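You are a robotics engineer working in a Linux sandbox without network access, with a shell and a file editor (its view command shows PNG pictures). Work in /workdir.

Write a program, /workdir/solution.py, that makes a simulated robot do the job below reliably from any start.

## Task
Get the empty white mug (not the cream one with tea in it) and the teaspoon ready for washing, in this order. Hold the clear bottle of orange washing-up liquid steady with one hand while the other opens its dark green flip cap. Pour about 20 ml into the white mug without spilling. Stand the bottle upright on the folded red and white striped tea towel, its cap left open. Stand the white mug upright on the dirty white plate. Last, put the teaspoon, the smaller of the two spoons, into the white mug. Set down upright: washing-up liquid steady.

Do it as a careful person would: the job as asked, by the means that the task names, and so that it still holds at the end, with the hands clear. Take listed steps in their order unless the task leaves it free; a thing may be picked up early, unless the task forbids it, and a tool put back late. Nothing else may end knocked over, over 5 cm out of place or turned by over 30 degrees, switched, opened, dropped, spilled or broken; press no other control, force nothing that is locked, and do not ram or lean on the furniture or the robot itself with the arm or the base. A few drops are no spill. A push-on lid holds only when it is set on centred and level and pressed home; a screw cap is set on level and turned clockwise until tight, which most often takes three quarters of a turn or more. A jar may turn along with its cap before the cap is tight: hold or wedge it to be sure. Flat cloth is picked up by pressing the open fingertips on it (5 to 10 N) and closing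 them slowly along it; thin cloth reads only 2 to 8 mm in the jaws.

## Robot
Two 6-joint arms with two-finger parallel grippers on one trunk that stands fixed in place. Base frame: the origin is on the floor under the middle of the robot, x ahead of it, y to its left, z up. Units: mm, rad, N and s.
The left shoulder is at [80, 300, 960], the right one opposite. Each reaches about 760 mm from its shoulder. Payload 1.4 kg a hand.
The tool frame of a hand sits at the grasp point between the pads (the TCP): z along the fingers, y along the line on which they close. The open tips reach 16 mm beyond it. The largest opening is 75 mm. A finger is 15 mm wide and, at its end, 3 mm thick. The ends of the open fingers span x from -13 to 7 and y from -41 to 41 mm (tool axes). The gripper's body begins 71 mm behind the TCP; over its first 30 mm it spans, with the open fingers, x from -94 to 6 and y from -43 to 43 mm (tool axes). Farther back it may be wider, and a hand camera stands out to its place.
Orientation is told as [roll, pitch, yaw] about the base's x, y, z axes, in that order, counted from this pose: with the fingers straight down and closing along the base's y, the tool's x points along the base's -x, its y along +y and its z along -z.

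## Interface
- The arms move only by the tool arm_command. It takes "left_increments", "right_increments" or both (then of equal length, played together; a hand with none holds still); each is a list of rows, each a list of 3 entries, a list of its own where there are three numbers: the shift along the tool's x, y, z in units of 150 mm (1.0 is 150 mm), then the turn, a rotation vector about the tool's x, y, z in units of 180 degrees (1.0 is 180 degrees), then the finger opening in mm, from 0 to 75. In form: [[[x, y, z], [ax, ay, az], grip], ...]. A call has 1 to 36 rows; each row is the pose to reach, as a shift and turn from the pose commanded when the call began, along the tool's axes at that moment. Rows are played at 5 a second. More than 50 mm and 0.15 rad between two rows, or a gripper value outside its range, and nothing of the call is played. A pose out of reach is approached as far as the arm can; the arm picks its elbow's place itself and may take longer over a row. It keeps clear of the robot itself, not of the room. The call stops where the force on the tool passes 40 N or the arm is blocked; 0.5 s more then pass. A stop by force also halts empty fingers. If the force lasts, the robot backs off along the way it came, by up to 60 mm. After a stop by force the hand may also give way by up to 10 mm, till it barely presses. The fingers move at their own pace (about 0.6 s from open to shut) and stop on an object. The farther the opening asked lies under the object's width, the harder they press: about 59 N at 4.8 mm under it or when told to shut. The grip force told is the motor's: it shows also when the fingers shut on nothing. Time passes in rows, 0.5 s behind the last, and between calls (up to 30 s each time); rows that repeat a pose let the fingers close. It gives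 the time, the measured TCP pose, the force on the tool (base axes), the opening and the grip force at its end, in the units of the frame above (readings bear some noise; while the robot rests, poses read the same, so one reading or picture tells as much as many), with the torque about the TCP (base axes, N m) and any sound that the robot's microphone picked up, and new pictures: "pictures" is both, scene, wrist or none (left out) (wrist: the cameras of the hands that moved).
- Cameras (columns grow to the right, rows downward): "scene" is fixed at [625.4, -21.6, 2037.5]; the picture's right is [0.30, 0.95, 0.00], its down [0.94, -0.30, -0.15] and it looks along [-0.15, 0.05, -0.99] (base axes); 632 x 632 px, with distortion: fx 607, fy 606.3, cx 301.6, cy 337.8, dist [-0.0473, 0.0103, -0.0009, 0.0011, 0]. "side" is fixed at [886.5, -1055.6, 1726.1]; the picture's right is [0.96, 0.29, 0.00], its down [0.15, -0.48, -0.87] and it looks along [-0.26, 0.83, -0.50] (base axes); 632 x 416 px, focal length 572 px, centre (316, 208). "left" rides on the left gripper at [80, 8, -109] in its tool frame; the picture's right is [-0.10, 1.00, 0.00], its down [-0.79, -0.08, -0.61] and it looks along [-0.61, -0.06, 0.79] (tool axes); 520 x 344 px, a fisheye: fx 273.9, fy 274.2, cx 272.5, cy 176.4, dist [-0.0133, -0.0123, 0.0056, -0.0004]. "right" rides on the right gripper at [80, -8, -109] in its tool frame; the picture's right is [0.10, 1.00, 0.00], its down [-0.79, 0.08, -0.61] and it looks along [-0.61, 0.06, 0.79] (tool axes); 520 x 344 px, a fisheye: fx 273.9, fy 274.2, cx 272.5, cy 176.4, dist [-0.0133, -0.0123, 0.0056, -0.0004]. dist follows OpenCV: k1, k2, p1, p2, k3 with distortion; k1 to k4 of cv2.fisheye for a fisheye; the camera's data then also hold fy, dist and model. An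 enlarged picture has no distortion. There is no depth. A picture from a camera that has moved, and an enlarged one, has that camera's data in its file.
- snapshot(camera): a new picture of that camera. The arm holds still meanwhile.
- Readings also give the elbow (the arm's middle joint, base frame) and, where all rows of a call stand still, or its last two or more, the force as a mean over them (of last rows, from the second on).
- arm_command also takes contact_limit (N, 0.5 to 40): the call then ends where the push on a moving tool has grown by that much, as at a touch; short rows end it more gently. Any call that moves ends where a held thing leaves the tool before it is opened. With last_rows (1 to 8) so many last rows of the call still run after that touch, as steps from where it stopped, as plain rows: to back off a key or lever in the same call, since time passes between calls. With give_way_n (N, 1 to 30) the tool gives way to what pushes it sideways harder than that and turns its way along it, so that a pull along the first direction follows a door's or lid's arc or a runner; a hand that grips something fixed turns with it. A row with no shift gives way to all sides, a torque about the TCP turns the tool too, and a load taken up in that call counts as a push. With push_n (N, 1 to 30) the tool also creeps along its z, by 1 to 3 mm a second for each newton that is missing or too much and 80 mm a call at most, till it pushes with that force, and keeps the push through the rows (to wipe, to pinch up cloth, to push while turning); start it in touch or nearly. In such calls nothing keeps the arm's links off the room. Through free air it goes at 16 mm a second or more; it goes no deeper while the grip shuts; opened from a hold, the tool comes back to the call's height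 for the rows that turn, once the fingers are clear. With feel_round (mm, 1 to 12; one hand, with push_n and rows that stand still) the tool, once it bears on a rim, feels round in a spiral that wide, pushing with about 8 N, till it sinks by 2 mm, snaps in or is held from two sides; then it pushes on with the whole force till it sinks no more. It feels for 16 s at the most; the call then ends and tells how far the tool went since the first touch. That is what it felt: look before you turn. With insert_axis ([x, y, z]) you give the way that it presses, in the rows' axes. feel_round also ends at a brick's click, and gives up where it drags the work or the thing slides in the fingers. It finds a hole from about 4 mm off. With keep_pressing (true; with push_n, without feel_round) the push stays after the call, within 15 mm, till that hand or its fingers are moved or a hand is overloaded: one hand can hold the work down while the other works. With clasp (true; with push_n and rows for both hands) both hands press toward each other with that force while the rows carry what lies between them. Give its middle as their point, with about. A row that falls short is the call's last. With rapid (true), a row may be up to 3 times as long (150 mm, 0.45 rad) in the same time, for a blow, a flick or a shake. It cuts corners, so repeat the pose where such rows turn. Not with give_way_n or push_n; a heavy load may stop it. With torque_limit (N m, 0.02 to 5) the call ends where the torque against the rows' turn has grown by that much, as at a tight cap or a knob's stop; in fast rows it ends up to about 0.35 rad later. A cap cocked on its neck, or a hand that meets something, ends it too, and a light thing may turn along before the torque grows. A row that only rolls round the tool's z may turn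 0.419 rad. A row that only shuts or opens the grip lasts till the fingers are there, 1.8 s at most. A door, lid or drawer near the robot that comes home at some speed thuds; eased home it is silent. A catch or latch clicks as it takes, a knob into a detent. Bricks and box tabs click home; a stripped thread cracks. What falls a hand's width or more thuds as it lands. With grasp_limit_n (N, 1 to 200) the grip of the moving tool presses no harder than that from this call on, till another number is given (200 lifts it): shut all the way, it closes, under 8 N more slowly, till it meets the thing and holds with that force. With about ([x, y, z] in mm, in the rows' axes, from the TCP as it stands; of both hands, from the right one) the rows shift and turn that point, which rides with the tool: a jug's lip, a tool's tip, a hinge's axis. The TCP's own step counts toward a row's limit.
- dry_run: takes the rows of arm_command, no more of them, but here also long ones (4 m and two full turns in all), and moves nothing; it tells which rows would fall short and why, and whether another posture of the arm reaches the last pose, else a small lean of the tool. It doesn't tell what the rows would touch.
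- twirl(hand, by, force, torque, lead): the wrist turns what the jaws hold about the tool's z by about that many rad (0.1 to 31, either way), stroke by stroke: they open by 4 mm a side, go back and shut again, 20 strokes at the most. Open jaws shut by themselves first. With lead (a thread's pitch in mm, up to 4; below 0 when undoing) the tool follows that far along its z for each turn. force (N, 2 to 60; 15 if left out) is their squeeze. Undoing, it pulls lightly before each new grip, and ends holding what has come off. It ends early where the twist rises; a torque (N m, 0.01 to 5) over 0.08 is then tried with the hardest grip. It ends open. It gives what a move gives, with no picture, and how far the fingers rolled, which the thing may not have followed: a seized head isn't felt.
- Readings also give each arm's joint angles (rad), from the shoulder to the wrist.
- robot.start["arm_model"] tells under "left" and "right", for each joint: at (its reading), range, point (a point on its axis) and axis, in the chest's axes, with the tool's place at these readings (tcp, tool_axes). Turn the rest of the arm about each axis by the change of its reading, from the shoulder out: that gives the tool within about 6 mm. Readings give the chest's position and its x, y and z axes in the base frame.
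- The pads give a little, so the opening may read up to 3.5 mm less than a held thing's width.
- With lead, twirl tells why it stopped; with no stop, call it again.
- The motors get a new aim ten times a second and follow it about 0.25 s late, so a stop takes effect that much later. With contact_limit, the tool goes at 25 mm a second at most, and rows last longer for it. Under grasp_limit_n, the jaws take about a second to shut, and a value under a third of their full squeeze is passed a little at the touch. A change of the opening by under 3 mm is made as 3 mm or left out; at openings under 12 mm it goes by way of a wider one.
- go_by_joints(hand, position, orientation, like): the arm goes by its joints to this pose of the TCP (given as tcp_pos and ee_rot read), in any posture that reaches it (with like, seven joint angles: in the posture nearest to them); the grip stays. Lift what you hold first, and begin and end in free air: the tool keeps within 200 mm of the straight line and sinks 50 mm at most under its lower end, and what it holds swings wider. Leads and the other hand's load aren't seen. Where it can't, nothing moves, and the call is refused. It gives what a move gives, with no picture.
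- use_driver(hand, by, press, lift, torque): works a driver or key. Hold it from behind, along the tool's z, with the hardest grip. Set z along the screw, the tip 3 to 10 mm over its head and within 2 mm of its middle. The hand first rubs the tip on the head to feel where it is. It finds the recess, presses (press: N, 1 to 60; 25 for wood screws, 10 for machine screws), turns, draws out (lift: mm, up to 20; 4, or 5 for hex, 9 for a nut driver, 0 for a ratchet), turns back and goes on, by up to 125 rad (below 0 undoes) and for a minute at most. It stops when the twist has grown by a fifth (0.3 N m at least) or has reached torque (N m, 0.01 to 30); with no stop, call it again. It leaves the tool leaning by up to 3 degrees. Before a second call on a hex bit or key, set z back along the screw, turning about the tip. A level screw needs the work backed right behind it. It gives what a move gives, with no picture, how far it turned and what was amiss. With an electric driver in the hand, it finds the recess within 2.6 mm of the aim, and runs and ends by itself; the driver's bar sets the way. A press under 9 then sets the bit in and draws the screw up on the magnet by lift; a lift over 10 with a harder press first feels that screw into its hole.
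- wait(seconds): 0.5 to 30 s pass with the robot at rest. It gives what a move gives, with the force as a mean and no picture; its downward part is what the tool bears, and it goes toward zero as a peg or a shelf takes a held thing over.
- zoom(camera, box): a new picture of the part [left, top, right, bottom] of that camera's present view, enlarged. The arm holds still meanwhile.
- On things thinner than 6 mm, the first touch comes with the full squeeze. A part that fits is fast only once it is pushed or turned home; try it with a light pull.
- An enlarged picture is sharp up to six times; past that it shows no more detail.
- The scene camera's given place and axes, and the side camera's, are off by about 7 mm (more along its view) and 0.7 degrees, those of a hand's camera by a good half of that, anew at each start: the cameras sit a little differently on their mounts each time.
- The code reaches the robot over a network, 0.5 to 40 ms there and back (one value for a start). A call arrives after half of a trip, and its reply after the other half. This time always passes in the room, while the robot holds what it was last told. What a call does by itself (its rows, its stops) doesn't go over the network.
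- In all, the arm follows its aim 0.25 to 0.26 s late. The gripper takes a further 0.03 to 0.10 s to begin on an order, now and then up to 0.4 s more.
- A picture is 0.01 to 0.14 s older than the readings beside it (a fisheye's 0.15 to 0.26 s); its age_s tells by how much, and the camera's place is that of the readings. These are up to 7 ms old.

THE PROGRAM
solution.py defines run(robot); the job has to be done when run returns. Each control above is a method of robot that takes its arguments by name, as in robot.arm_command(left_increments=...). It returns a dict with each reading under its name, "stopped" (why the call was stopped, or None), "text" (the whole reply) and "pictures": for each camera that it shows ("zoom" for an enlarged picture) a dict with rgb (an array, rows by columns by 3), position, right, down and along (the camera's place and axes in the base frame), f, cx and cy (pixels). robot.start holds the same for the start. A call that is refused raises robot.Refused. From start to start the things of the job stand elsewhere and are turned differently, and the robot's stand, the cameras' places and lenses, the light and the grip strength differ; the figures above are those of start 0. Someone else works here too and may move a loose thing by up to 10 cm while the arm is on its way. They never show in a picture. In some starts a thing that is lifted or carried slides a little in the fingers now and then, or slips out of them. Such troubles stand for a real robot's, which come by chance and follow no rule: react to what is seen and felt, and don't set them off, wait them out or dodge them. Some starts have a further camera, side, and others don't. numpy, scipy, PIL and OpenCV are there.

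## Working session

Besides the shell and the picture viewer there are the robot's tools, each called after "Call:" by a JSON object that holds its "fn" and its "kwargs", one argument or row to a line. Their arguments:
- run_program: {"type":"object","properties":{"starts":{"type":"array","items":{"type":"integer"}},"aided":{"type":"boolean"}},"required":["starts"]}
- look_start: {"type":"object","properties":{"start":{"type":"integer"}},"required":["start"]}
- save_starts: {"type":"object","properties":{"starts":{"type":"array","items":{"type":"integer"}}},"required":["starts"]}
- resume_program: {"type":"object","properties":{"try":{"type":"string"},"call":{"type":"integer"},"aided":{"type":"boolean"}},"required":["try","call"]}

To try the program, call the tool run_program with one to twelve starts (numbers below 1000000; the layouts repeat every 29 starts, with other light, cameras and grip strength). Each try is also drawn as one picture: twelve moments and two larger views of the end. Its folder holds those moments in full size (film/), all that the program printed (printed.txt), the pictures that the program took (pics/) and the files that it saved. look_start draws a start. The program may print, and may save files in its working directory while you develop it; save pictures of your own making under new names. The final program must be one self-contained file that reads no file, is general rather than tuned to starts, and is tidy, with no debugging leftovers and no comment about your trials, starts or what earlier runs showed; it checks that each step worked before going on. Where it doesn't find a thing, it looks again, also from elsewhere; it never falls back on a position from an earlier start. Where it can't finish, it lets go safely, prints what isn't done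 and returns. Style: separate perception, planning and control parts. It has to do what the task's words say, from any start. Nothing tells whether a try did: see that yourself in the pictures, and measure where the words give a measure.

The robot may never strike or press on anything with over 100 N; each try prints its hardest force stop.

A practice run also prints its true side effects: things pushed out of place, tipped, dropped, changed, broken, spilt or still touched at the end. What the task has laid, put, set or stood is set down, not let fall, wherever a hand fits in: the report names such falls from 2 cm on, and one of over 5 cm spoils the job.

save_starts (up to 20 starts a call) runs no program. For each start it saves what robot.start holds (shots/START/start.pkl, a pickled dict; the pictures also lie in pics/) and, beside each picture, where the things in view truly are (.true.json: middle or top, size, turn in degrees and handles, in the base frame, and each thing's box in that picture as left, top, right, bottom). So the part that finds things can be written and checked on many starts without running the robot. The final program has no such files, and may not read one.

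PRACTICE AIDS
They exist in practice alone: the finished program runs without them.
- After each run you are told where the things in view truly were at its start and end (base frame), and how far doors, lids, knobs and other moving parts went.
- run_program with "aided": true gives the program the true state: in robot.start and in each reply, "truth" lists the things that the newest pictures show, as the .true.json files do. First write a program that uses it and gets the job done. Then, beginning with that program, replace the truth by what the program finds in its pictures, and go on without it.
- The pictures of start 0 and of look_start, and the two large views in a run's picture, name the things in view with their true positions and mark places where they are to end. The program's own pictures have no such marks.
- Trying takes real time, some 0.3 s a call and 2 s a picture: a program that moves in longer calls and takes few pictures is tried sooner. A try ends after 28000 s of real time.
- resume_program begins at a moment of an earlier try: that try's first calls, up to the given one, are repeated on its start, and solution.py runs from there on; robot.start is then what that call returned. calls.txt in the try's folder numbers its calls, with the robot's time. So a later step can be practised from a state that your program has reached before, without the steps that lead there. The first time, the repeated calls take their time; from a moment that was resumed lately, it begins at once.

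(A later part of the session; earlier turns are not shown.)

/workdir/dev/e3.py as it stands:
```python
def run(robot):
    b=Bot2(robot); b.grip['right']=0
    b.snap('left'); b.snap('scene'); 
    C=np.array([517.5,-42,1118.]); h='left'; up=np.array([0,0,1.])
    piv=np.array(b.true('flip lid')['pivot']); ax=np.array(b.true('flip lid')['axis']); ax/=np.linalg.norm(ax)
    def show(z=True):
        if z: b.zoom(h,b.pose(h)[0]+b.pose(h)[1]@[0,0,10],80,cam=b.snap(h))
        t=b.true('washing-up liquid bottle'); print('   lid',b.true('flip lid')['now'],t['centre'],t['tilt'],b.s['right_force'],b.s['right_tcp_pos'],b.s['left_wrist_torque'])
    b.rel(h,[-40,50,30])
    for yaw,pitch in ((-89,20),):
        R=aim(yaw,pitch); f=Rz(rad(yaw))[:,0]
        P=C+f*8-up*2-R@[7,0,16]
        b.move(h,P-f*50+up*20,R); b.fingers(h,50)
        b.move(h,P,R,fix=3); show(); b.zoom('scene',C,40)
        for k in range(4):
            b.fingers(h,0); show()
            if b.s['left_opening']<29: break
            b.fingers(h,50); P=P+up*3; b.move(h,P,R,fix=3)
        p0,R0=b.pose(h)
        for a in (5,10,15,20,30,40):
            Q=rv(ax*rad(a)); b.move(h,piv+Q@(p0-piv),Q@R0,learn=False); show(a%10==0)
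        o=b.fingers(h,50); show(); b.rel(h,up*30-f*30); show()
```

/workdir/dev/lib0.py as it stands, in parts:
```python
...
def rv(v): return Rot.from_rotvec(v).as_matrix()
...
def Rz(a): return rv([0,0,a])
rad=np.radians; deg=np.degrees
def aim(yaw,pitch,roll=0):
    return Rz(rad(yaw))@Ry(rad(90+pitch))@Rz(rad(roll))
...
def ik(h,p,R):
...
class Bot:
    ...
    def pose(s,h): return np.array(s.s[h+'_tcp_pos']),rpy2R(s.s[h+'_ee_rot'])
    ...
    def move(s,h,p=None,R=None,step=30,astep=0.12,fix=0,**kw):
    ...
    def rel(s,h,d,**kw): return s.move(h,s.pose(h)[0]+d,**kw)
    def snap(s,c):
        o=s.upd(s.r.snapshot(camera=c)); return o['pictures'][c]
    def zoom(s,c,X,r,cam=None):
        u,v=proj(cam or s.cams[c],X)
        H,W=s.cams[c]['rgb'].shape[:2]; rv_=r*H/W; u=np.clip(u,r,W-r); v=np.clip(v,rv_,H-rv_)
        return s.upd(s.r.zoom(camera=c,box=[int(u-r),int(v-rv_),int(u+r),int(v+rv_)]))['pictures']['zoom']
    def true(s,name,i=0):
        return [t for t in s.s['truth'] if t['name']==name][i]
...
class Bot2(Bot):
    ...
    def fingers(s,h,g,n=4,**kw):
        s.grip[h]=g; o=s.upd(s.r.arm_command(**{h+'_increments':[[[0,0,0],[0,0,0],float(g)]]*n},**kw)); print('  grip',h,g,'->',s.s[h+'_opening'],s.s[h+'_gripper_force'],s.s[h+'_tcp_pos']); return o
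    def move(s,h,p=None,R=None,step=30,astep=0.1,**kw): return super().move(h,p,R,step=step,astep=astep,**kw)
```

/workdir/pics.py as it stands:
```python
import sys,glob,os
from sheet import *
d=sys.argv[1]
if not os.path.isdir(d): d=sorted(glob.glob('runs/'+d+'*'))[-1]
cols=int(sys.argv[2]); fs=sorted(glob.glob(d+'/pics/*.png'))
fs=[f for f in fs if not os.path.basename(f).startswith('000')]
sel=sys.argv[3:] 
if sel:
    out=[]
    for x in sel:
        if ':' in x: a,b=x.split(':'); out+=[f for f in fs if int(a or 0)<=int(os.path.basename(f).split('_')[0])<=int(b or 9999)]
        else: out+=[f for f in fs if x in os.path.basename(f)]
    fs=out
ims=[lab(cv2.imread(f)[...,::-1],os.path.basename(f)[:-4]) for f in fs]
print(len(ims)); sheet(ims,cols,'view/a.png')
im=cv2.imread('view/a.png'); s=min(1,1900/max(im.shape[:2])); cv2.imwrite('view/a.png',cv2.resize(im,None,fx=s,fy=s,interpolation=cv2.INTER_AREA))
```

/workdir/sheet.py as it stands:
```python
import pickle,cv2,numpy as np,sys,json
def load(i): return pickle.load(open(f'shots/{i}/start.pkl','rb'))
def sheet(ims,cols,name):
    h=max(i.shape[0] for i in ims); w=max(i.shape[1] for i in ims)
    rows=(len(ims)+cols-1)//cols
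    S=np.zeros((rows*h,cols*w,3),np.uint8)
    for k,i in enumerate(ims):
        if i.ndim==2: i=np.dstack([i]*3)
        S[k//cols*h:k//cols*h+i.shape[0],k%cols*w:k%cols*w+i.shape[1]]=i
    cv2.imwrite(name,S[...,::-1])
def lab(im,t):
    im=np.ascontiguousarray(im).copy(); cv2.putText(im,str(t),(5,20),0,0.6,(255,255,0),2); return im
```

View /workdir/view/a.png

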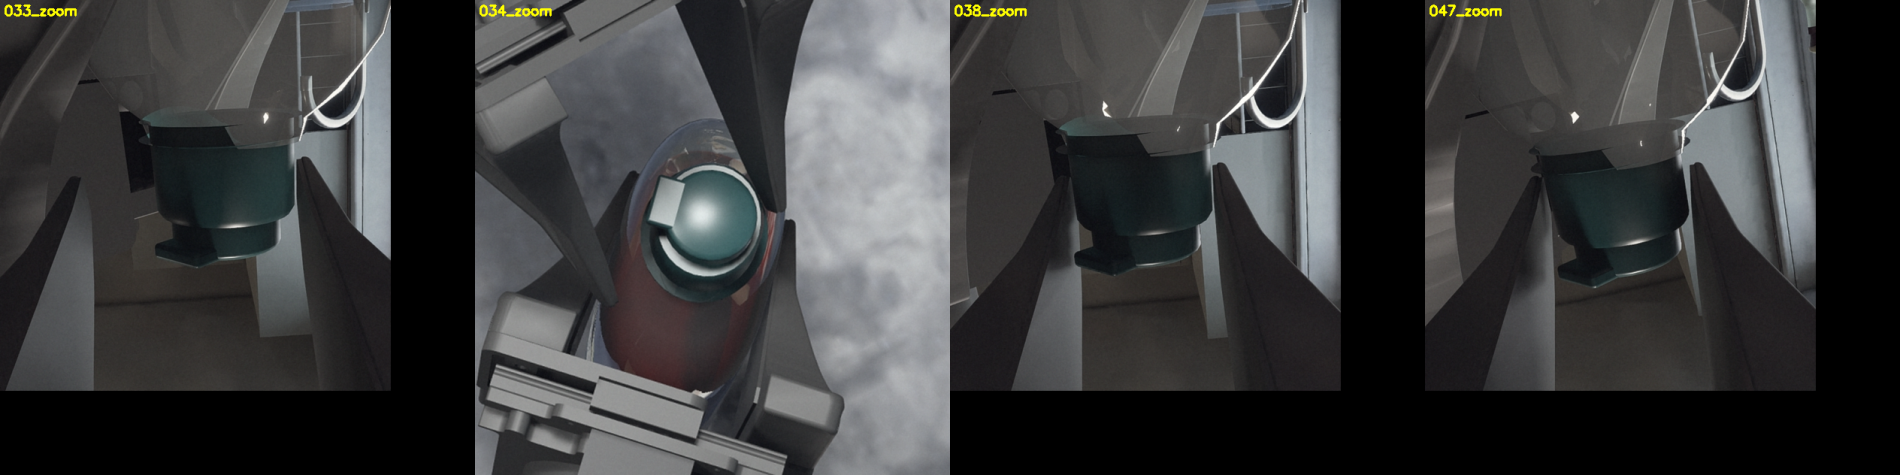

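```bash
cd /workdir; python3 -c "
exec(open('dev/lib0.py').read())
C=np.array([517.5,-42,1118.]);up=np.array([0,0,1.]);piv=np.array([527,-52,1114.]);ax=np.array([.7,.72,0]);ax/=np.linalg.norm(ax)
for yaw in (-44,-60,-75,-89):
  for pitch in (0,10,20):
    R=aim(yaw,pitch); f=Rz(rad(yaw))[:,0];P=C+f*8-up*2-R@[7,0,16]
    print(yaw,pitch,[np.array(ik('left',piv+rv(ax*rad(a))@(P-piv),rv(ax*rad(a))@R)[1:]) for a in (0,15,30,40)])
"
sed -i 's/((-89,20),)/((-44,8),)/; s/(5,10,15,20,30,40)/(5,10,15,20)/' dev/e3.py; cat dev/lib0.py dev/e3.py > solution.py
```

```text
-44 0 [array([  1.09, 147.84]), array([ 1.37, 90.02]), array([ 0.8 , 22.81]), array([  0.21, -23.55])]
-44 10 [array([  1.36, 111.71]), array([ 1.05, 46.79]), array([  0.21, -22.5 ]), array([  0.17, -68.35])]
-44 20 [array([ 1.25, 70.21]), array([0.37, 1.74]), array([  0.17, -67.3 ]), array([   0.02, -111.53])]
-60 0 [array([  0.96, 132.93]), array([ 0.99, 75.96]), array([0.59, 9.53]), array([  0.21, -36.01])]
-60 10 [array([ 0.99, 97.33]), array([ 0.92, 32.74]), array([  0.21, -35.66]), array([  0.12, -80.52])]
-60 20 [array([ 1.04, 56.45]), array([  0.21, -11.65]), array([  0.12, -79.56]), array([  -0.03, -122.7 ])]
-75 0 [array([  0.63, 106.7 ]), array([ 0.66, 51.45]), array([  0.21, -12.81]), array([  0.21, -56.04])]
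-75 10 [array([ 0.66, 70.74]), array([0.54, 7.07]), array([  0.2 , -58.55]), array([   0.03, -100.66])]
-75 20 [array([ 0.74, 30.07]), array([  0.21, -36.48]), array([   0.02, -101.05]), array([  -0.13, -141.35])]
-89 0 [array([ 0.34, 74.37]), array([ 0.38, 18.09]), array([  0.21, -44.51]), array([  0.09, -84.14])]
-89 10 [array([ 0.39, 33.1 ]), array([  0.21, -30.54]), array([  0.03, -91.24]), array([  -0.13, -128.6 ])]
-89 20 [array([ 0.21, -8.81]), array([  0.09, -72.14]), array([  -0.15, -130.69]), array([  -0.29, -166.32])]
```

Call:
{"fn": "resume_program", "kwargs": {
  "try": "005_start14",
  "call": 16,
  "aided": true
}}

```text
start 14: the program ran to its end; ended at 38 s after 29 calls; force stops 0; side effects: washing up liquid is still touched; picture: runs/011_start14/film.png
truly, at the start (base frame, mm): washing-up liquid bottle middle [520.0, -44.0, 1007.0], turned -134.0 degrees; flip lid middle [519.0, -43.0, 1118.0], turned to -0.0 degrees (shut 0.0, open 150.0); mug middle [485.0, 294.0, 947.0], turned -163.0 degrees; folded tea towel middle [777.0, -106.0, 908.0], turned -33.0 degrees; side plate middle [530.0, -220.0, 910.0], turned -90.0 degrees; teaspoon middle [467.0, -366.0, 907.0], turned 173.0 degrees; cutlery drawer middle [609.0, 50.0, 754.0], slid to 0.0 (shut 0.0, open 400.0); food cupboard door middle [424.0, -451.0, 503.0], turned to 0.0 degrees (shut 0.0, open 100.0)
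truly, at the end (base frame, mm): washing-up liquid bottle middle [518.0, -43.0, 1007.0], turned -134.0 degrees; flip lid middle [517.0, -43.0, 1118.0], turned to -0.0 degrees (shut 0.0, open 150.0); mug middle [485.0, 294.0, 947.0], turned -163.0 degrees; folded tea towel middle [777.0, -106.0, 908.0], turned -33.0 degrees; side plate middle [530.0, -220.0, 910.0], turned -90.0 degrees; teaspoon middle [467.0, -366.0, 907.0], turned 173.0 degrees; cutlery drawer middle [609.0, 50.0, 754.0], slid to 0.0 (shut 0.0, open 400.0); cereal bowl middle [815.0, 115.0, 934.0], turned -90.0 degrees; mug middle [780.0, -310.0, 947.0], turned -70.0 degrees; spoon middle [755.0, 235.0, 909.0], turned -16.0 degrees
truly, parts that move: flip lid turns from 0 (shut) to 150 (open) degrees: -0 at the start, -0 to 0.7 on the way, -0 at the end; cutlery drawer slides from 0 (shut) to 400 (open) mm: 0 at the start, 0 to 0 on the way, 0 at the end; food cupboard door turns from 0 (shut) to 100 (open) degrees: 0 at the start, 0 to 0 on the way, 0 at the end
21.9 left -> [ 439.    49.7 1173.8] err [ 2.5 -1.6  1.1] [-0.68 -0.78 -0.23] F [1.8, -2.3, 0.9] op 75.0 0.0
25.7 left -> [ 476.59   -2.49 1145.16] err [ 0.51 -0.01  0.84] [ 0.52  0.06 -0.37] F [-5.2, 2.7, -3.5] op 75.0 0.0
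  grip left 50 -> 49.9 0.2 [476.9, -2.7, 1146.1]
28.1 left -> [ 512.56  -37.23 1125.16] err [1.64 5.53 6.44] [-0.25 -0.62  0.84] F [-6.4, 7.8, -3.4] op 49.9 0.1
28.8 left -> [ 512.56  -37.23 1125.16] err [2.74 4.03 6.04] [-0.19 -0.86  0.77] F [-4.5, 6.0, 0.3] op 49.9 0.1
29.6 left -> [ 512.56  -37.23 1125.16] err [2.54 3.83 5.74] [-0.19 -0.77  0.77] F [-0.3, 3.5, 2.6] op 49.9 0.0
30.3 left -> [ 512.56  -37.23 1125.16] err [2.54 3.53 5.64] [-0.2  -0.75  0.83] F [-0.9, 5.2, 2.5] op 49.6 0.0
   lid -0.0 [519.0, -44.0, 1007.0] 1 [-2.5, -3.3, 0.6] [531.9, -38.5, 1029.2] [0.11, 0.21, -0.27]
  grip left 0 -> 23.2 57.0 [512.2, -39.2, 1126.8]
   lid -0.0 [519.0, -44.0, 1007.0] 1 [-2.1, -2.7, 0.2] [531.8, -38.5, 1029.2] [0.08, 0.09, -0.14]
32.7 left -> [ 513.06  -40.03 1128.52] err [ 0.84 -1.67 -0.02] [ 0.2  -0.22 -0.2 ] F [-0.5, 4.0, -0.2] op 23.2 56.7
   lid 0.5 [520.0, -45.0, 1007.0] 1 [-2.6, -2.5, 0.0] [532.7, -39.3, 1029.5] [-0.15, -0.05, -0.16]
33.4 left -> [ 514.01  -40.96 1130.12] err [ 0.59 -1.74 -0.92] [ 0.33 -0.22 -0.1 ] F [-4.8, 6.5, -3.1] op 23.2 56.7
   lid 0.6 [520.0, -45.0, 1007.0] 1 [-3.1, -1.7, 0.9] [532.9, -39.5, 1029.5] [-0.14, -0.06, -0.11]
34.2 left -> [ 515.07  -41.99 1131.61] err [ 0.83 -1.11 -1.31] [ 0.56  0.02 -0.  ] F [-6.2, 9.2, -4.3] op 23.2 57.2
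   lid 0.7 [520.0, -45.0, 1007.0] 1 [-1.8, -3.2, 0.2] [532.9, -39.5, 1029.5] [-0.24, -0.02, -0.22]
34.9 left -> [ 516.21  -43.1  1132.95] err [ 0.69 -1.1  -1.95] [0.72 0.09 0.03] F [-8.5, 8.7, -6.2] op 23.2 57.1
   lid 0.7 [520.0, -45.0, 1007.0] 1 [-1.3, -1.7, 0.5] [533.0, -39.5, 1029.5] [-0.11, -0.15, -0.06]
  grip left 50 -> 50.2 0.1 [513.1, -49.2, 1130.5]
   lid -0.0 [519.0, -44.0, 1007.0] 1 [-2.4, -2.5, 0.3] [531.8, -38.6, 1029.3] [0.09, -0.06, 0.07]
37.5 left -> [ 491.52  -28.36 1160.5 ] err [ -2.02  -8.34 -11.  ] [ 0.72  1.31 -1.26] F [-0.1, 0.7, -2.7] op 50.2 0.0
   lid -0.0 [518.0, -43.0, 1007.0] 0 [-2.0, -2.0, 0.8] [530.9, -37.2, 1029.3] [-0.03, -0.09, 0.08]
```

```bash
cd /workdir; cat runs/011*/printed.txt | cut -c1-230|head -14; python3 pics.py 011 4 zoom
```

```text
21.9 left -> [ 439.    49.7 1173.8] err [ 2.5 -1.6  1.1] [-0.68 -0.78 -0.23] F [1.8, -2.3, 0.9] op 75.0 0.0
25.7 left -> [ 476.59   -2.49 1145.16] err [ 0.51 -0.01  0.84] [ 0.52  0.06 -0.37] F [-5.2, 2.7, -3.5] op 75.0 0.0
  grip left 50 -> 49.9 0.2 [476.9, -2.7, 1146.1]
28.1 left -> [ 512.56  -37.23 1125.16] err [1.64 5.53 6.44] [-0.25 -0.62  0.84] F [-6.4, 7.8, -3.4] op 49.9 0.1
28.8 left -> [ 512.56  -37.23 1125.16] err [2.74 4.03 6.04] [-0.19 -0.86  0.77] F [-4.5, 6.0, 0.3] op 49.9 0.1
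29.6 left -> [ 512.56  -37.23 1125.16] err [2.54 3.83 5.74] [-0.19 -0.77  0.77] F [-0.3, 3.5, 2.6] op 49.9 0.0
30.3 left -> [ 512.56  -37.23 1125.16] err [2.54 3.53 5.64] [-0.2  -0.75  0.83] F [-0.9, 5.2, 2.5] op 49.6 0.0
   lid -0.0 [519.0, -44.0, 1007.0] 1 [-2.5, -3.3, 0.6] [531.9, -38.5, 1029.2] [0.11, 0.21, -0.27]
  grip left 0 -> 23.2 57.0 [512.2, -39.2, 1126.8]
   lid -0.0 [519.0, -44.0, 1007.0] 1 [-2.1, -2.7, 0.2] [531.8, -38.5, 1029.2] [0.08, 0.09, -0.14]
32.7 left -> [ 513.06  -40.03 1128.52] err [ 0.84 -1.67 -0.02] [ 0.2  -0.22 -0.2 ] F [-0.5, 4.0, -0.2] op 23.2 56.7
   lid 0.5 [520.0, -45.0, 1007.0] 1 [-2.6, -2.5, 0.0] [532.7, -39.3, 1029.5] [-0.15, -0.05, -0.16]
33.4 left -> [ 514.01  -40.96 1130.12] err [ 0.59 -1.74 -0.92] [ 0.33 -0.22 -0.1 ] F [-4.8, 6.5, -3.1] op 23.2 56.7
   lid 0.6 [520.0, -45.0, 1007.0] 1 [-3.1, -1.7, 0.9] [532.9, -39.5, 1029.5] [-0.14, -0.06, -0.11]
7
```

View /workdir/view/a.png

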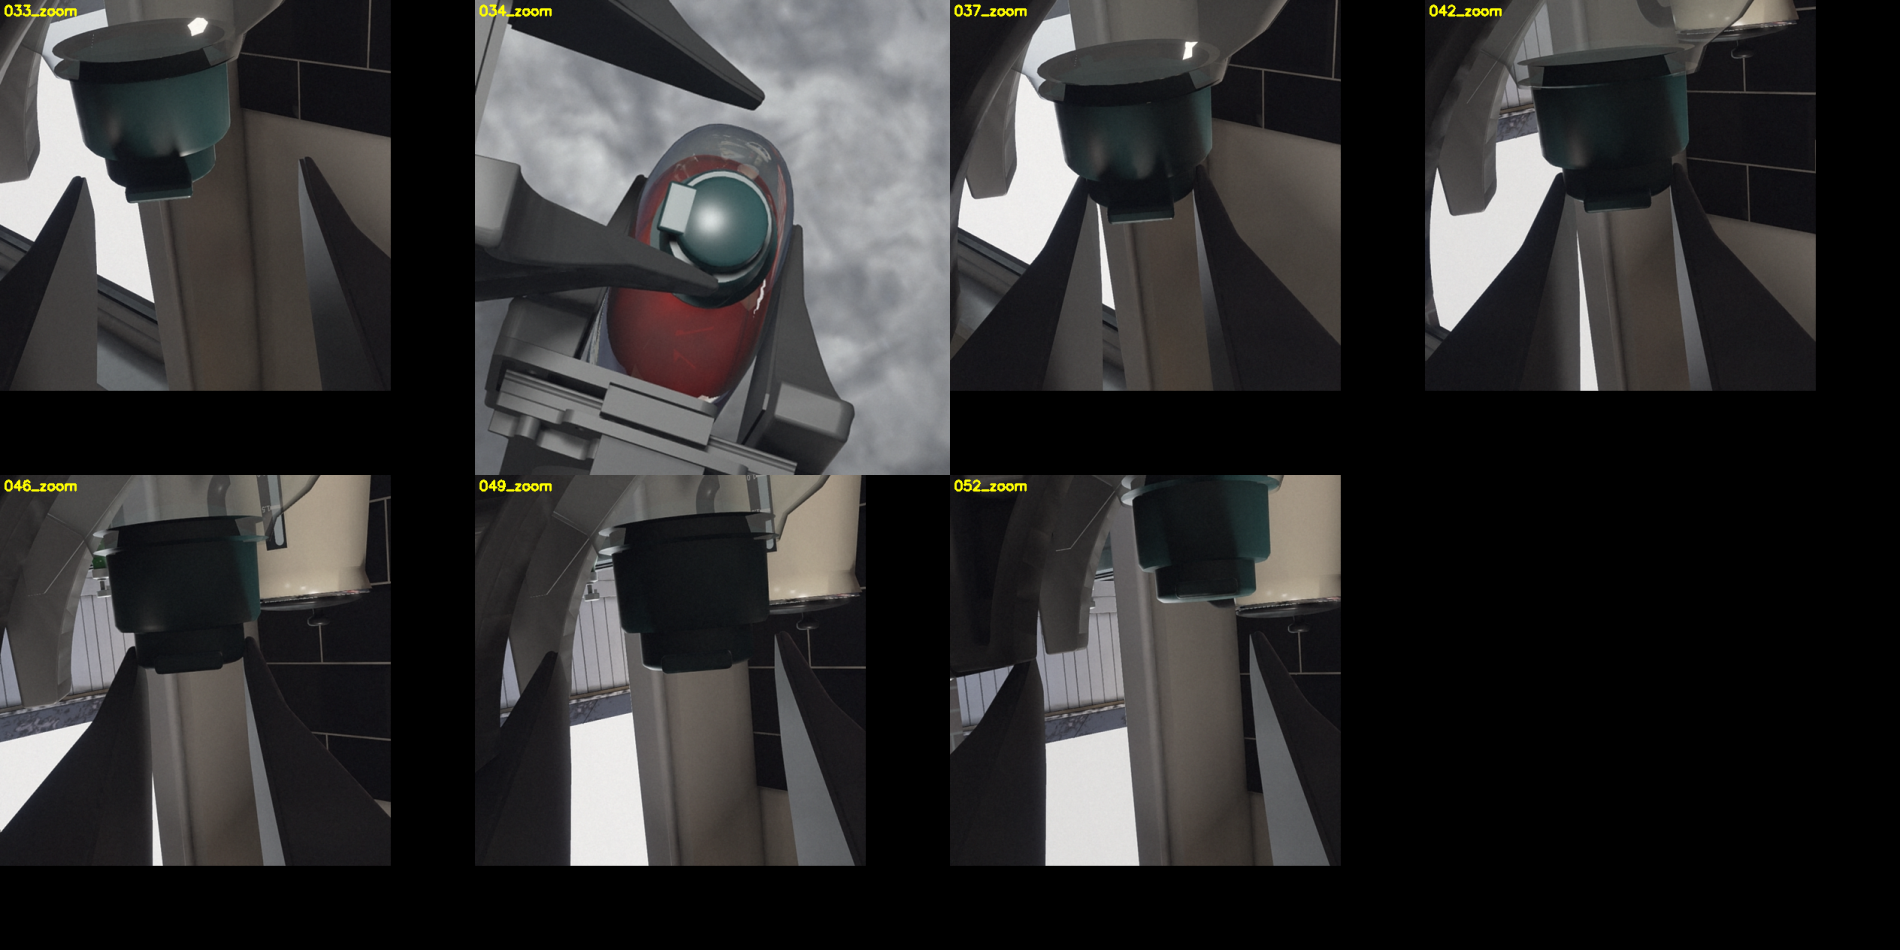

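```bash
cd /workdir; cat > dev/e3.py <<'E'
def run(robot):
    b=Bot2(robot); b.grip['right']=0
    b.snap('left'); b.snap('scene'); 
    h='left'; up=np.array([0,0,1.])
    def show(z=True):
        if z: b.zoom(h,b.pose(h)[0]+b.pose(h)[1]@[0,0,10],80,cam=b.snap(h))
        t=b.true('washing-up liquid bottle'); print('   lid',b.true('flip lid')['now'],t['centre'],t['tilt'],t['yaw'],b.s['right_force'],b.s['right_tcp_pos'],b.s['left_wrist_torque'],b.s['left_force'])
    b.rel(h,[-40,100,30]); b.move(h,[470,150,1150],aim(-90,5))
    b.fingers('right',0,grasp_limit_n=200)
    b.rel('right',up*25); show(False); b.move('right',[470,-10,1045],aim(85,5)); show(False); b.move('right',[470,-10,1025],aim(85,5)); show(False)
    L=b.true('flip lid'); piv=np.array(L['pivot']); ax=np.array(L['axis']); ax/=np.linalg.norm(ax); C=np.array(L['centre'])
    for yaw,pitch in ((-93,5),):
        R=aim(yaw,pitch); f=Rz(rad(yaw))[:,0]
        P=C+f*8-up*3-R@[7,0,16]
        b.fingers(h,60); b.move(h,P-f*40+up*10,R)
        b.move(h,P,R,fix=3); show(); b.zoom('scene',C,40)
        b.fingers(h,0); show()
        p0,R0=b.pose(h)
        for a in (5,10,15,20,30,40):
            Q=rv(ax*rad(a)); b.move(h,piv+Q@(p0-piv),Q@R0,learn=False); show(a%10==0)
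        o=b.fingers(h,60); show(); b.rel(h,-f*50); show()
E
cat dev/lib0.py dev/e3.py > solution.py
```

```text
(no output)
```

Call:
{"fn": "resume_program", "kwargs": {
  "try": "005_start14",
  "call": 16,
  "aided": true
}}

```text
start 14: the program ran to its end; ended at 47 s after 40 calls; force stops 0; side effects: washing up liquid is still touched; picture: runs/012_start14/film.png
truly, at the start (base frame, mm): washing-up liquid bottle middle [520.0, -44.0, 1007.0], turned -134.0 degrees; flip lid middle [519.0, -43.0, 1118.0], turned to -0.0 degrees (shut 0.0, open 150.0); mug middle [485.0, 294.0, 947.0], turned -163.0 degrees; folded tea towel middle [777.0, -106.0, 908.0], turned -33.0 degrees; side plate middle [530.0, -220.0, 910.0], turned -90.0 degrees; teaspoon middle [467.0, -366.0, 907.0], turned 173.0 degrees; cutlery drawer middle [609.0, 50.0, 754.0], slid to 0.0 (shut 0.0, open 400.0); food cupboard door middle [424.0, -451.0, 503.0], turned to 0.0 degrees (shut 0.0, open 100.0)
truly, at the end (base frame, mm): washing-up liquid bottle middle [450.0, -14.0, 1011.0], turned -89.0 degrees; flip lid middle [444.0, -31.0, 1120.0], turned to -0.0 degrees (shut 0.0, open 150.0); mug middle [485.0, 294.0, 947.0], turned -163.0 degrees; folded tea towel middle [777.0, -106.0, 908.0], turned -33.0 degrees; side plate middle [530.0, -220.0, 910.0], turned -90.0 degrees; teaspoon middle [467.0, -366.0, 907.0], turned 173.0 degrees; cutlery drawer middle [609.0, 50.0, 754.0], slid to 0.0 (shut 0.0, open 400.0); cereal bowl middle [815.0, 115.0, 934.0], turned -90.0 degrees; spoon middle [755.0, 235.0, 909.0], turned -16.0 degrees; mug middle [780.0, -310.0, 947.0], turned -70.0 degrees
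truly, parts that move: flip lid turns from 0 (shut) to 150 (open) degrees: -0 at the start, -0 to -0 on the way, -0 at the end; cutlery drawer slides from 0 (shut) to 400 (open) mm: 0 at the start, 0 to 0 on the way, 0 at the end; food cupboard door turns from 0 (shut) to 100 (open) degrees: 0 at the start, 0 to 0 on the way, 0 at the end
 [ 457.38   -6.68 1123.37] err [30.82 13.98 -6.17] [ 2.22 -4.24  4.12] F [12.7, 5.5, 4.3] op 59.5 0.0
36.4 left -> [ 457.38   -6.68 1123.37] err [25.02 13.08 -6.77] [ 2.13 -3.18  4.28] F [12.3, 8.7, 2.9] op 59.2 0.0
37.3 left -> [ 457.38   -6.68 1123.37] err [19.42 11.38 -6.37] [ 1.96 -2.19  4.04] F [16.2, 8.6, 4.1] op 59.2 0.2
   lid -0.0 [448.0, -21.0, 1008.0] 3 -87.0 [-2.4, -7.8, -0.3] [454.2, -13.3, 1033.4] [0.05, -0.02, -0.05] [16.2, 8.6, 4.1]
  grip left 0 -> 0.0 43.6 [456.7, -5.4, 1116.6]
   lid -0.0 [453.0, -26.0, 1009.0] 4 -89.0 [-1.5, -9.2, -0.4] [459.3, -19.3, 1034.5] [-0.02, -0.02, 0.04] [8.5, 7.2, 2.2]
39.9 left -> [ 456.91   -5.4  1117.96] err [-1.91 -0.3  -1.16] [ 1.05  1.08 -0.22] F [0.3, 8.3, -0.9] op 0.0 43.6
   lid -0.0 [452.0, -26.0, 1009.0] 4 -89.0 [-1.7, -8.2, 0.3] [458.8, -19.4, 1034.3] [0.04, -0.15, 0.31] [0.3, 8.3, -0.9]
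40.7 left -> [ 457.23   -5.4  1119.3 ] err [-2.13 -0.2  -2.4 ] [ 1.47  0.46 -0.41] F [-1.3, 8.8, -3.3] op 0.0 43.4
   lid -0.0 [452.0, -26.0, 1009.0] 4 -89.0 [-2.9, -8.3, -0.8] [458.7, -19.3, 1034.3] [0.08, -0.17, 0.22] [-1.3, 8.8, -3.3]
41.5 left -> [ 457.67   -5.41 1120.61] err [-2.27 -0.19 -3.91] [ 1.63  1.02 -0.23] F [4.2, 8.4, 1.7] op 0.0 43.4
   lid -0.0 [452.0, -26.0, 1009.0] 4 -89.0 [-2.1, -8.3, -0.7] [458.7, -19.4, 1034.4] [0.12, -0.16, 0.17] [4.2, 8.4, 1.7]
42.2 left -> [ 458.22   -5.42 1121.87] err [-2.12 -0.38 -5.07] [ 1.89  1.27 -0.61] F [8.3, 8.2, 1.9] op 0.0 43.6
   lid -0.0 [452.0, -26.0, 1009.0] 4 -89.0 [-1.9, -9.6, 0.4] [458.6, -19.3, 1034.4] [0.08, -0.1, 0.09] [8.3, 8.2, 1.9]
43.1 left -> [ 459.64   -5.47 1124.23] err [-2.64  0.27 -8.03] [ 2.78  0.93 -1.59] F [-3.0, 6.4, -3.5] op 0.0 43.6
   lid -0.0 [452.0, -25.0, 1009.0] 4 -89.0 [-2.6, -8.9, -0.5] [458.3, -18.9, 1034.4] [0.15, -0.09, 0.25] [-3.0, 6.4, -3.5]
44.1 left -> [ 461.45   -5.54 1126.31] err [-5.35  1.34 -9.71] [ 4.34 -0.28 -1.78] F [-2.2, 6.1, -4.7] op 0.0 43.8
   lid -0.0 [451.0, -24.0, 1009.0] 5 -89.0 [-3.0, -8.0, 0.1] [457.3, -17.5, 1034.3] [0.16, -0.26, 0.19] [-2.2, 6.1, -4.7]
  grip left 60 -> 60.1 1.9 [443.6, -11.5, 1126.3]
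   lid -0.0 [451.0, -17.0, 1011.0] 9 -89.0 [-3.4, -5.5, -0.4] [457.0, -12.3, 1035.7] [-0.02, -0.14, 0.06] [-0.2, 2.9, -2.6]
UNREACH -0.26963823317374125 -7.701166159699255
46.9 left -> [ 446.22   38.43 1126.3 ] err [ -2.52 -47.93   1.4 ] [ 0.6   1.79 -0.56] F [-3.1, -0.1, -4.3] op 60.1 2.2
   lid -0.0 [450.0, -14.0, 1011.0] 9 -89.0 [-3.1, -4.6, 0.1] [455.8, -10.3, 1035.7] [0.2, -0.18, 0.22] [-3.1, -0.1, -4.3]
```

```bash
cd /workdir; cat runs/012*/printed.txt | cut -c1-230|head -24; python3 pics.py 012 5 zoom
```

```text
22.1 left -> [ 439.    99.7 1173.8] err [ 3.2 -1.7  3.4] [-0.31 -0.81 -0.63] F [2.6, -2.7, 2.3] op 75.0 0.0
UNREACH -0.7720788904464431 -5.568065585868226
26.1 left -> [ 470.  150. 1150.] err [-2.4 -6.4  1.8] [ 2.46 -4.54  1.51] F [0.0, 0.4, 0.6] op 75.0 0.0
  grip right 0 -> 44.6 56.5 [530.9, -36.4, 1029.0]
28.1 right -> [ 530.9  -36.4 1054. ] err [ -0.8  -0.2 -22.4] [-1.24  2.96 -0.04] F [-1.5, -1.0, -6.7] op 44.6 56.7
   lid -0.0 [516.0, -43.0, 1008.0] 3 -134.0 [-1.5, -1.0, -6.7] [530.1, -36.6, 1031.6] [0.08, 0.06, 0.0] [0.4, -0.6, -0.4]
30.0 right -> [ 470.  -10. 1045.] err [ -2.5   0.2 -11.2] [-0.86  1.89 -0.34] F [-6.2, -0.9, -5.0] op 44.6 56.8
   lid -0.0 [459.0, -18.0, 1008.0] 3 -94.0 [-6.2, -0.9, -5.0] [467.5, -9.8, 1033.8] [0.08, 0.03, 0.01] [0.1, 1.4, 1.2]
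30.8 right -> [ 470.  -10. 1025.] err [-2.4  1.7  7.5] [0.73 0.13 0.88] F [1.1, 0.2, 1.9] op 44.6 57.1
   lid -0.0 [460.0, -15.0, 1007.0] 1 -93.0 [1.1, 0.2, 1.9] [467.6, -8.3, 1032.5] [0.1, 0.02, 0.0] [-0.1, 0.6, 1.8]
  grip left 60 -> 60.1 0.0 [468.0, 143.8, 1151.7]
33.6 left -> [ 459.48   33.26 1133.37] err [ 39.92  -6.36 -14.77] [ 4.65 -1.4  -0.27] F [-10.2, 1.6, -4.3] op 60.1 0.2
34.5 left -> [ 457.38   -6.68 1123.37] err [40.12 13.88 -6.87] [ 3.74 -3.32  3.36] F [11.6, 3.8, 4.2] op 59.8 0.1
35.5 left -> [ 457.38   -6.68 1123.37] err [30.82 13.98 -6.17] [ 2.22 -4.24  4.12] F [12.7, 5.5, 4.3] op 59.5 0.0
36.4 left -> [ 457.38   -6.68 1123.37] err [25.02 13.08 -6.77] [ 2.13 -3.18  4.28] F [12.3, 8.7, 2.9] op 59.2 0.0
37.3 left -> [ 457.38   -6.68 1123.37] err [19.42 11.38 -6.37] [ 1.96 -2.19  4.04] F [16.2, 8.6, 4.1] op 59.2 0.2
   lid -0.0 [448.0, -21.0, 1008.0] 3 -87.0 [-2.4, -7.8, -0.3] [454.2, -13.3, 1033.4] [0.05, -0.02, -0.05] [16.2, 8.6, 4.1]
  grip left 0 -> 0.0 43.6 [456.7, -5.4, 1116.6]
   lid -0.0 [453.0, -26.0, 1009.0] 4 -89.0 [-1.5, -9.2, -0.4] [459.3, -19.3, 1034.5] [-0.02, -0.02, 0.04] [8.5, 7.2, 2.2]
39.9 left -> [ 456.91   -5.4  1117.96] err [-1.91 -0.3  -1.16] [ 1.05  1.08 -0.22] F [0.3, 8.3, -0.9] op 0.0 43.6
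   lid -0.0 [452.0, -26.0, 1009.0] 4 -89.0 [-1.7, -8.2, 0.3] [458.8, -19.4, 1034.3] [0.04, -0.15, 0.31] [0.3, 8.3, -0.9]
40.7 left -> [ 457.23   -5.4  1119.3 ] err [-2.13 -0.2  -2.4 ] [ 1.47  0.46 -0.41] F [-1.3, 8.8, -3.3] op 0.0 43.4
   lid -0.0 [452.0, -26.0, 1009.0] 4 -89.0 [-2.9, -8.3, -0.8] [458.7, -19.3, 1034.3] [0.08, -0.17, 0.22] [-1.3, 8.8, -3.3]
41.5 left -> [ 457.67   -5.41 1120.61] err [-2.27 -0.19 -3.91] [ 1.63  1.02 -0.23] F [4.2, 8.4, 1.7] op 0.0 43.4
9
```

View /workdir/view/a.png

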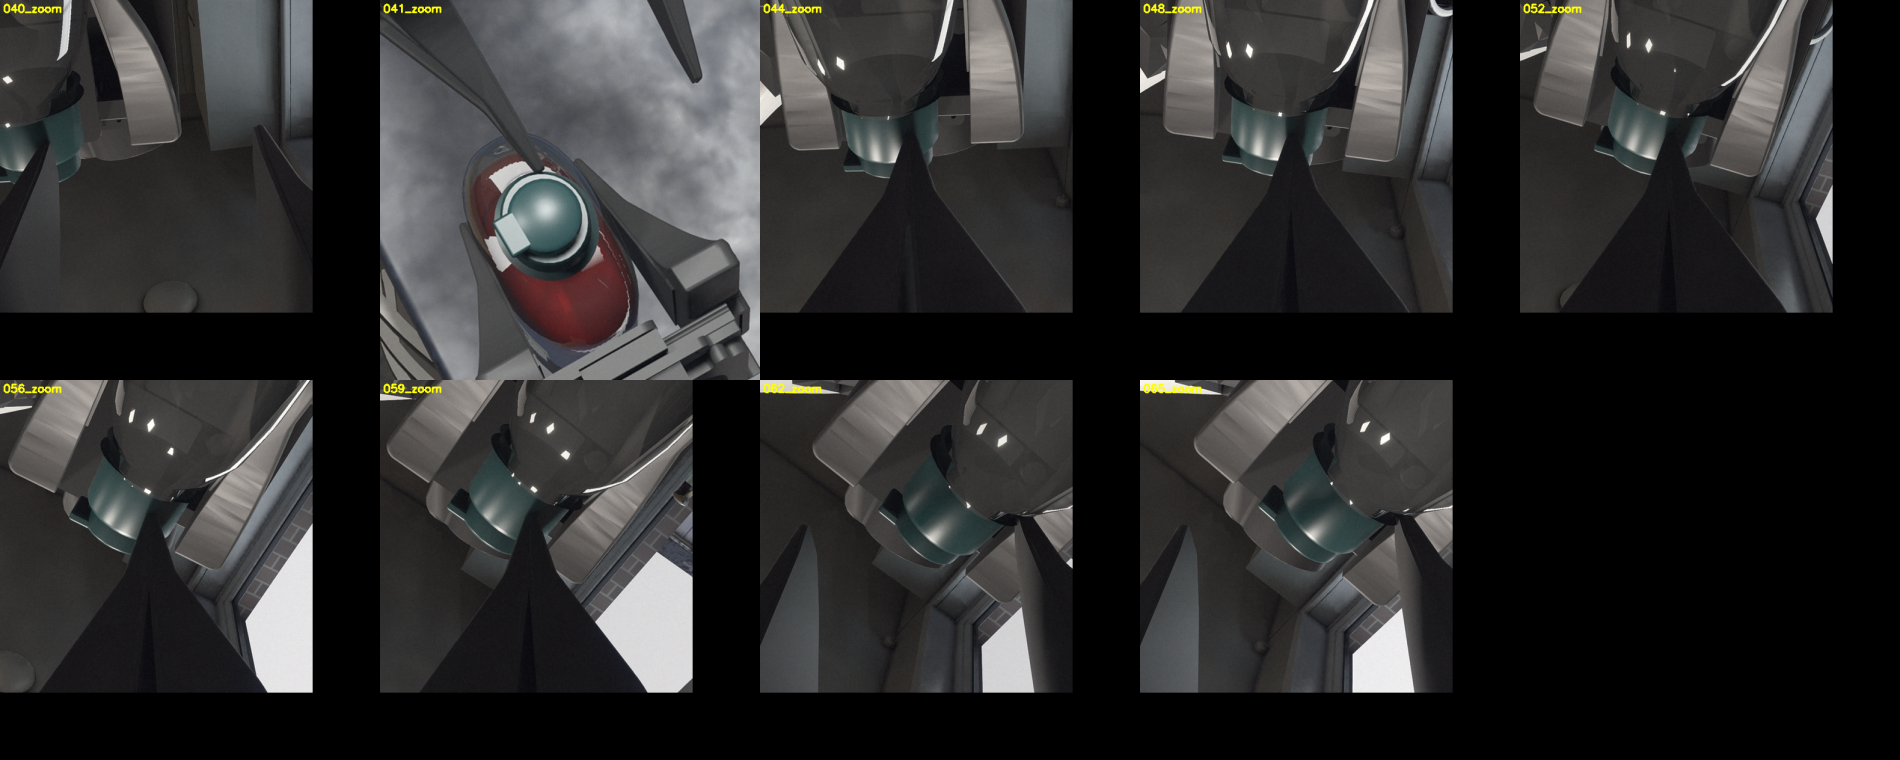

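```bash
cd /workdir; python3 - <<'E'
s=open('dev/e3.py').read()
s=s.replace("b.move(h,[470,150,1150],aim(-90,5))","b.move(h,[470,80,1150],aim(-65,5))")
s=s.replace("b.move('right',[470,-10,1045],aim(85,5)); show(False); b.move('right',[470,-10,1025],aim(85,5))","b.move('right',[480,-40,1055],aim(80,3),learn=False); show(False); b.move('right',[480,-40,1025],aim(80,5),learn=False)").replace("b.rel('right',up*25)","b.rel('right',up*25,learn=False)")
s=s.replace("((-93,5),)","((-70,5),)").replace("P=C+f*8-up*3","P=C+f*10+up*0")
open('dev/e3.py','w').write(s)
E
cat dev/lib0.py dev/e3.py > solution.py
```

```text
(no output)
```

Call:
{"fn": "resume_program", "kwargs": {
  "try": "005_start14",
  "call": 16,
  "aided": true
}}

```text
start 14: the program ran to its end; ended at 46 s after 40 calls; force stops 0; side effects: washing up liquid is still touched; picture: runs/013_start14/film.png
truly, at the start (base frame, mm): washing-up liquid bottle middle [520.0, -44.0, 1007.0], turned -134.0 degrees; flip lid middle [519.0, -43.0, 1118.0], turned to -0.0 degrees (shut 0.0, open 150.0); mug middle [485.0, 294.0, 947.0], turned -163.0 degrees; folded tea towel middle [777.0, -106.0, 908.0], turned -33.0 degrees; side plate middle [530.0, -220.0, 910.0], turned -90.0 degrees; teaspoon middle [467.0, -366.0, 907.0], turned 173.0 degrees; cutlery drawer middle [609.0, 50.0, 754.0], slid to 0.0 (shut 0.0, open 400.0); food cupboard door middle [424.0, -451.0, 503.0], turned to 0.0 degrees (shut 0.0, open 100.0)
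truly, at the end (base frame, mm): washing-up liquid bottle middle [467.0, -44.0, 1007.0], turned -97.0 degrees; flip lid middle [470.0, -44.0, 1127.0], turned to 41.3 degrees (shut 0.0, open 150.0); mug middle [485.0, 294.0, 947.0], turned -163.0 degrees; folded tea towel middle [777.0, -106.0, 908.0], turned -33.0 degrees; side plate middle [530.0, -220.0, 910.0], turned -90.0 degrees; teaspoon middle [467.0, -366.0, 907.0], turned 173.0 degrees; cutlery drawer middle [609.0, 50.0, 754.0], slid to 0.0 (shut 0.0, open 400.0); cereal bowl middle [815.0, 115.0, 934.0], turned -90.0 degrees; mug middle [780.0, -310.0, 947.0], turned -70.0 degrees; spoon middle [755.0, 235.0, 909.0], turned -16.0 degrees
truly, parts that move: flip lid turns from 0 (shut) to 150 (open) degrees: -0 at the start, -0 to 41.3 on the way, 41.3 at the end; cutlery drawer slides from 0 (shut) to 400 (open) mm: 0 at the start, 0 to 0 on the way, 0 at the end; food cupboard door turns from 0 (shut) to 100 (open) degrees: 0 at the start, 0 to 0 on the way, 0 at the end
1 -0.3 ] F [-3.4, 3.9, -1.7] op 60.1 0.1
34.9 left -> [ 463.18  -37.99 1126.37] err [0.42 0.29 2.63] [-0.32 -0.62 -0.21] F [4.2, -2.1, 2.6] op 60.1 0.2
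35.6 left -> [ 463.18  -37.99 1126.37] err [0.42 0.19 0.63] [-0.02 -0.19  0.21] F [2.2, 0.2, 0.0] op 60.1 0.0
36.3 left -> [ 463.18  -37.99 1126.37] err [-0.78  0.59 -1.97] [ 0.33  0.5  -0.11] F [-0.7, 0.6, -0.7] op 60.1 0.0
   lid -0.0 [467.0, -44.0, 1007.0] 1 -98.0 [-1.0, -0.2, 4.4] [475.4, -36.3, 1031.3] [-0.08, -0.04, 0.0] [-0.7, 0.6, -0.7]
  grip left 0 -> 28.8 57.1 [462.7, -37.0, 1124.5]
   lid 0.0 [467.0, -44.0, 1007.0] 1 -98.0 [-0.9, -0.9, 4.2] [475.5, -36.3, 1031.3] [0.03, -0.02, 0.13] [0.5, 0.4, -0.6]
39.0 left -> [ 463.6   -37.1  1126.05] err [ 0.8   1.4  -0.25] [ 0.05 -0.47  0.17] F [-8.5, 4.0, 0.7] op 28.8 56.6
   lid 4.5 [467.0, -44.0, 1007.0] 1 -97.0 [-0.4, -1.8, 3.7] [475.3, -36.3, 1031.3] [-0.22, -0.16, -0.07] [-8.5, 4.0, 0.7]
39.7 left -> [ 464.62  -37.22 1127.51] err [ 0.18  0.92 -0.21] [ 0.06 -0.47  0.14] F [-4.1, 1.8, -2.7] op 28.8 56.4
   lid 9.6 [467.0, -44.0, 1007.0] 1 -97.0 [0.9, -1.1, 3.1] [475.2, -36.2, 1031.4] [-0.06, -0.14, 0.02] [-4.1, 1.8, -2.7]
40.5 left -> [ 465.77  -37.36 1128.88] err [-0.47  0.56  0.22] [ 0.09 -0.4   0.1 ] F [-5.0, 2.0, -3.7] op 28.8 57.2
   lid 14.7 [467.0, -44.0, 1007.0] 1 -97.0 [-1.9, -1.4, 4.7] [475.0, -36.2, 1031.2] [0.02, -0.19, -0.07] [-5.0, 2.0, -3.7]
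41.2 left -> [ 467.04  -37.51 1130.15] err [-0.14  0.91  0.35] [ 0.14 -0.34  0.12] F [-5.5, 2.2, -3.1] op 28.8 57.1
   lid 20.0 [467.0, -44.0, 1007.0] 1 -97.0 [-0.9, -0.9, 5.5] [475.0, -36.2, 1031.2] [-0.09, -0.18, -0.02] [-5.5, 2.2, -3.1]
42.2 left -> [ 469.86  -37.86 1132.32] err [0.04 1.36 1.18] [ 0.17 -0.5   0.23] F [-6.7, 1.8, -4.9] op 28.8 56.7
   lid 30.7 [467.0, -44.0, 1007.0] 1 -97.0 [-0.6, -0.2, 3.8] [475.0, -36.3, 1031.2] [-0.12, -0.21, 0.0] [-6.7, 1.8, -4.9]
43.2 left -> [ 473.02  -38.26 1133.96] err [0.38 0.66 1.54] [ 0.39 -0.77  0.43] F [-10.4, 2.8, -6.3] op 28.8 57.1
   lid 41.3 [467.0, -44.0, 1007.0] 1 -97.0 [-0.3, 0.5, 3.4] [475.1, -36.3, 1031.2] [-0.03, -0.17, 0.09] [-10.4, 2.8, -6.3]
  grip left 60 -> 59.8 0.1 [473.5, -38.1, 1136.9]
   lid 41.3 [467.0, -44.0, 1007.0] 1 -97.0 [-0.4, -0.8, 4.6] [475.2, -36.3, 1031.2] [-0.01, -0.02, 0.01] [0.0, -0.3, -0.2]
46.3 left -> [ 456.4     8.88 1136.9 ] err [ 1.7   0.32 -3.  ] [0.42 0.54 0.3 ] F [-3.1, 0.0, -3.2] op 59.8 0.1
   lid 41.3 [467.0, -44.0, 1007.0] 1 -97.0 [-0.8, -1.2, 4.2] [475.1, -36.1, 1031.2] [0.0, -0.04, 0.08] [-3.1, 0.0, -3.2]
```

```bash
cd /workdir; cat runs/013*/printed.txt | cut -c1-230|head -18; python3 pics.py 013 5 zoom
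```

```text
22.1 left -> [ 439.    99.7 1173.8] err [ 3.2 -1.7  3.4] [-0.31 -0.81 -0.63] F [2.6, -2.7, 2.3] op 75.0 0.0
25.8 left -> [ 470.   80. 1150.] err [ 1.2 -2.1 -0.2] [ 0.13 -0.23  0.24] F [-3.3, 0.6, -1.2] op 75.0 0.0
  grip right 0 -> 44.6 57.2 [530.9, -36.4, 1029.1]
27.9 right -> [ 530.9  -36.4 1054.1] err [ -0.9  -0.4 -22.4] [-1.25  2.96  0.13] F [-0.5, -0.4, -7.3] op 44.6 56.7
   lid -0.0 [516.0, -43.0, 1008.0] 3 -134.0 [-0.5, -0.4, -7.3] [530.0, -36.8, 1031.7] [0.04, 0.07, 0.03] [-2.9, -0.7, -2.2]
29.8 right -> [ 480.  -40. 1055.] err [ -2.7   0.6 -22.1] [-1.16  3.7   0.12] F [-5.0, -1.3, -2.8] op 44.6 56.2
   lid -0.0 [467.0, -46.0, 1008.0] 3 -99.0 [-5.0, -1.3, -2.8] [477.3, -39.4, 1032.9] [0.02, 0.01, 0.07] [-2.8, 0.3, -1.3]
30.6 right -> [ 480.  -40. 1025.] err [-4.3  3.6  6.3] [0.57 0.33 1.17] F [1.5, -0.5, 4.1] op 44.6 56.7
   lid -0.0 [467.0, -44.0, 1007.0] 1 -98.0 [1.5, -0.5, 4.1] [475.7, -36.4, 1031.3] [0.02, 0.03, 0.01] [-2.8, 0.2, -0.4]
  grip left 60 -> 60.1 0.0 [471.9, 77.5, 1151.3]
33.2 left -> [ 449.5    -0.4  1136.37] err [ 0.9  -1.8   0.33] [ 0.4   0.17 -0.07] F [-6.8, 2.2, -2.8] op 60.1 0.1
34.1 left -> [ 463.18  -37.99 1126.37] err [-0.08  0.19  1.73] [ 0.03  0.01 -0.3 ] F [-3.4, 3.9, -1.7] op 60.1 0.1
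34.9 left -> [ 463.18  -37.99 1126.37] err [0.42 0.29 2.63] [-0.32 -0.62 -0.21] F [4.2, -2.1, 2.6] op 60.1 0.2
35.6 left -> [ 463.18  -37.99 1126.37] err [0.42 0.19 0.63] [-0.02 -0.19  0.21] F [2.2, 0.2, 0.0] op 60.1 0.0
36.3 left -> [ 463.18  -37.99 1126.37] err [-0.78  0.59 -1.97] [ 0.33  0.5  -0.11] F [-0.7, 0.6, -0.7] op 60.1 0.0
   lid -0.0 [467.0, -44.0, 1007.0] 1 -98.0 [-1.0, -0.2, 4.4] [475.4, -36.3, 1031.3] [-0.08, -0.04, 0.0] [-0.7, 0.6, -0.7]
  grip left 0 -> 28.8 57.1 [462.7, -37.0, 1124.5]
   lid 0.0 [467.0, -44.0, 1007.0] 1 -98.0 [-0.9, -0.9, 4.2] [475.5, -36.3, 1031.3] [0.03, -0.02, 0.13] [0.5, 0.4, -0.6]
9
```

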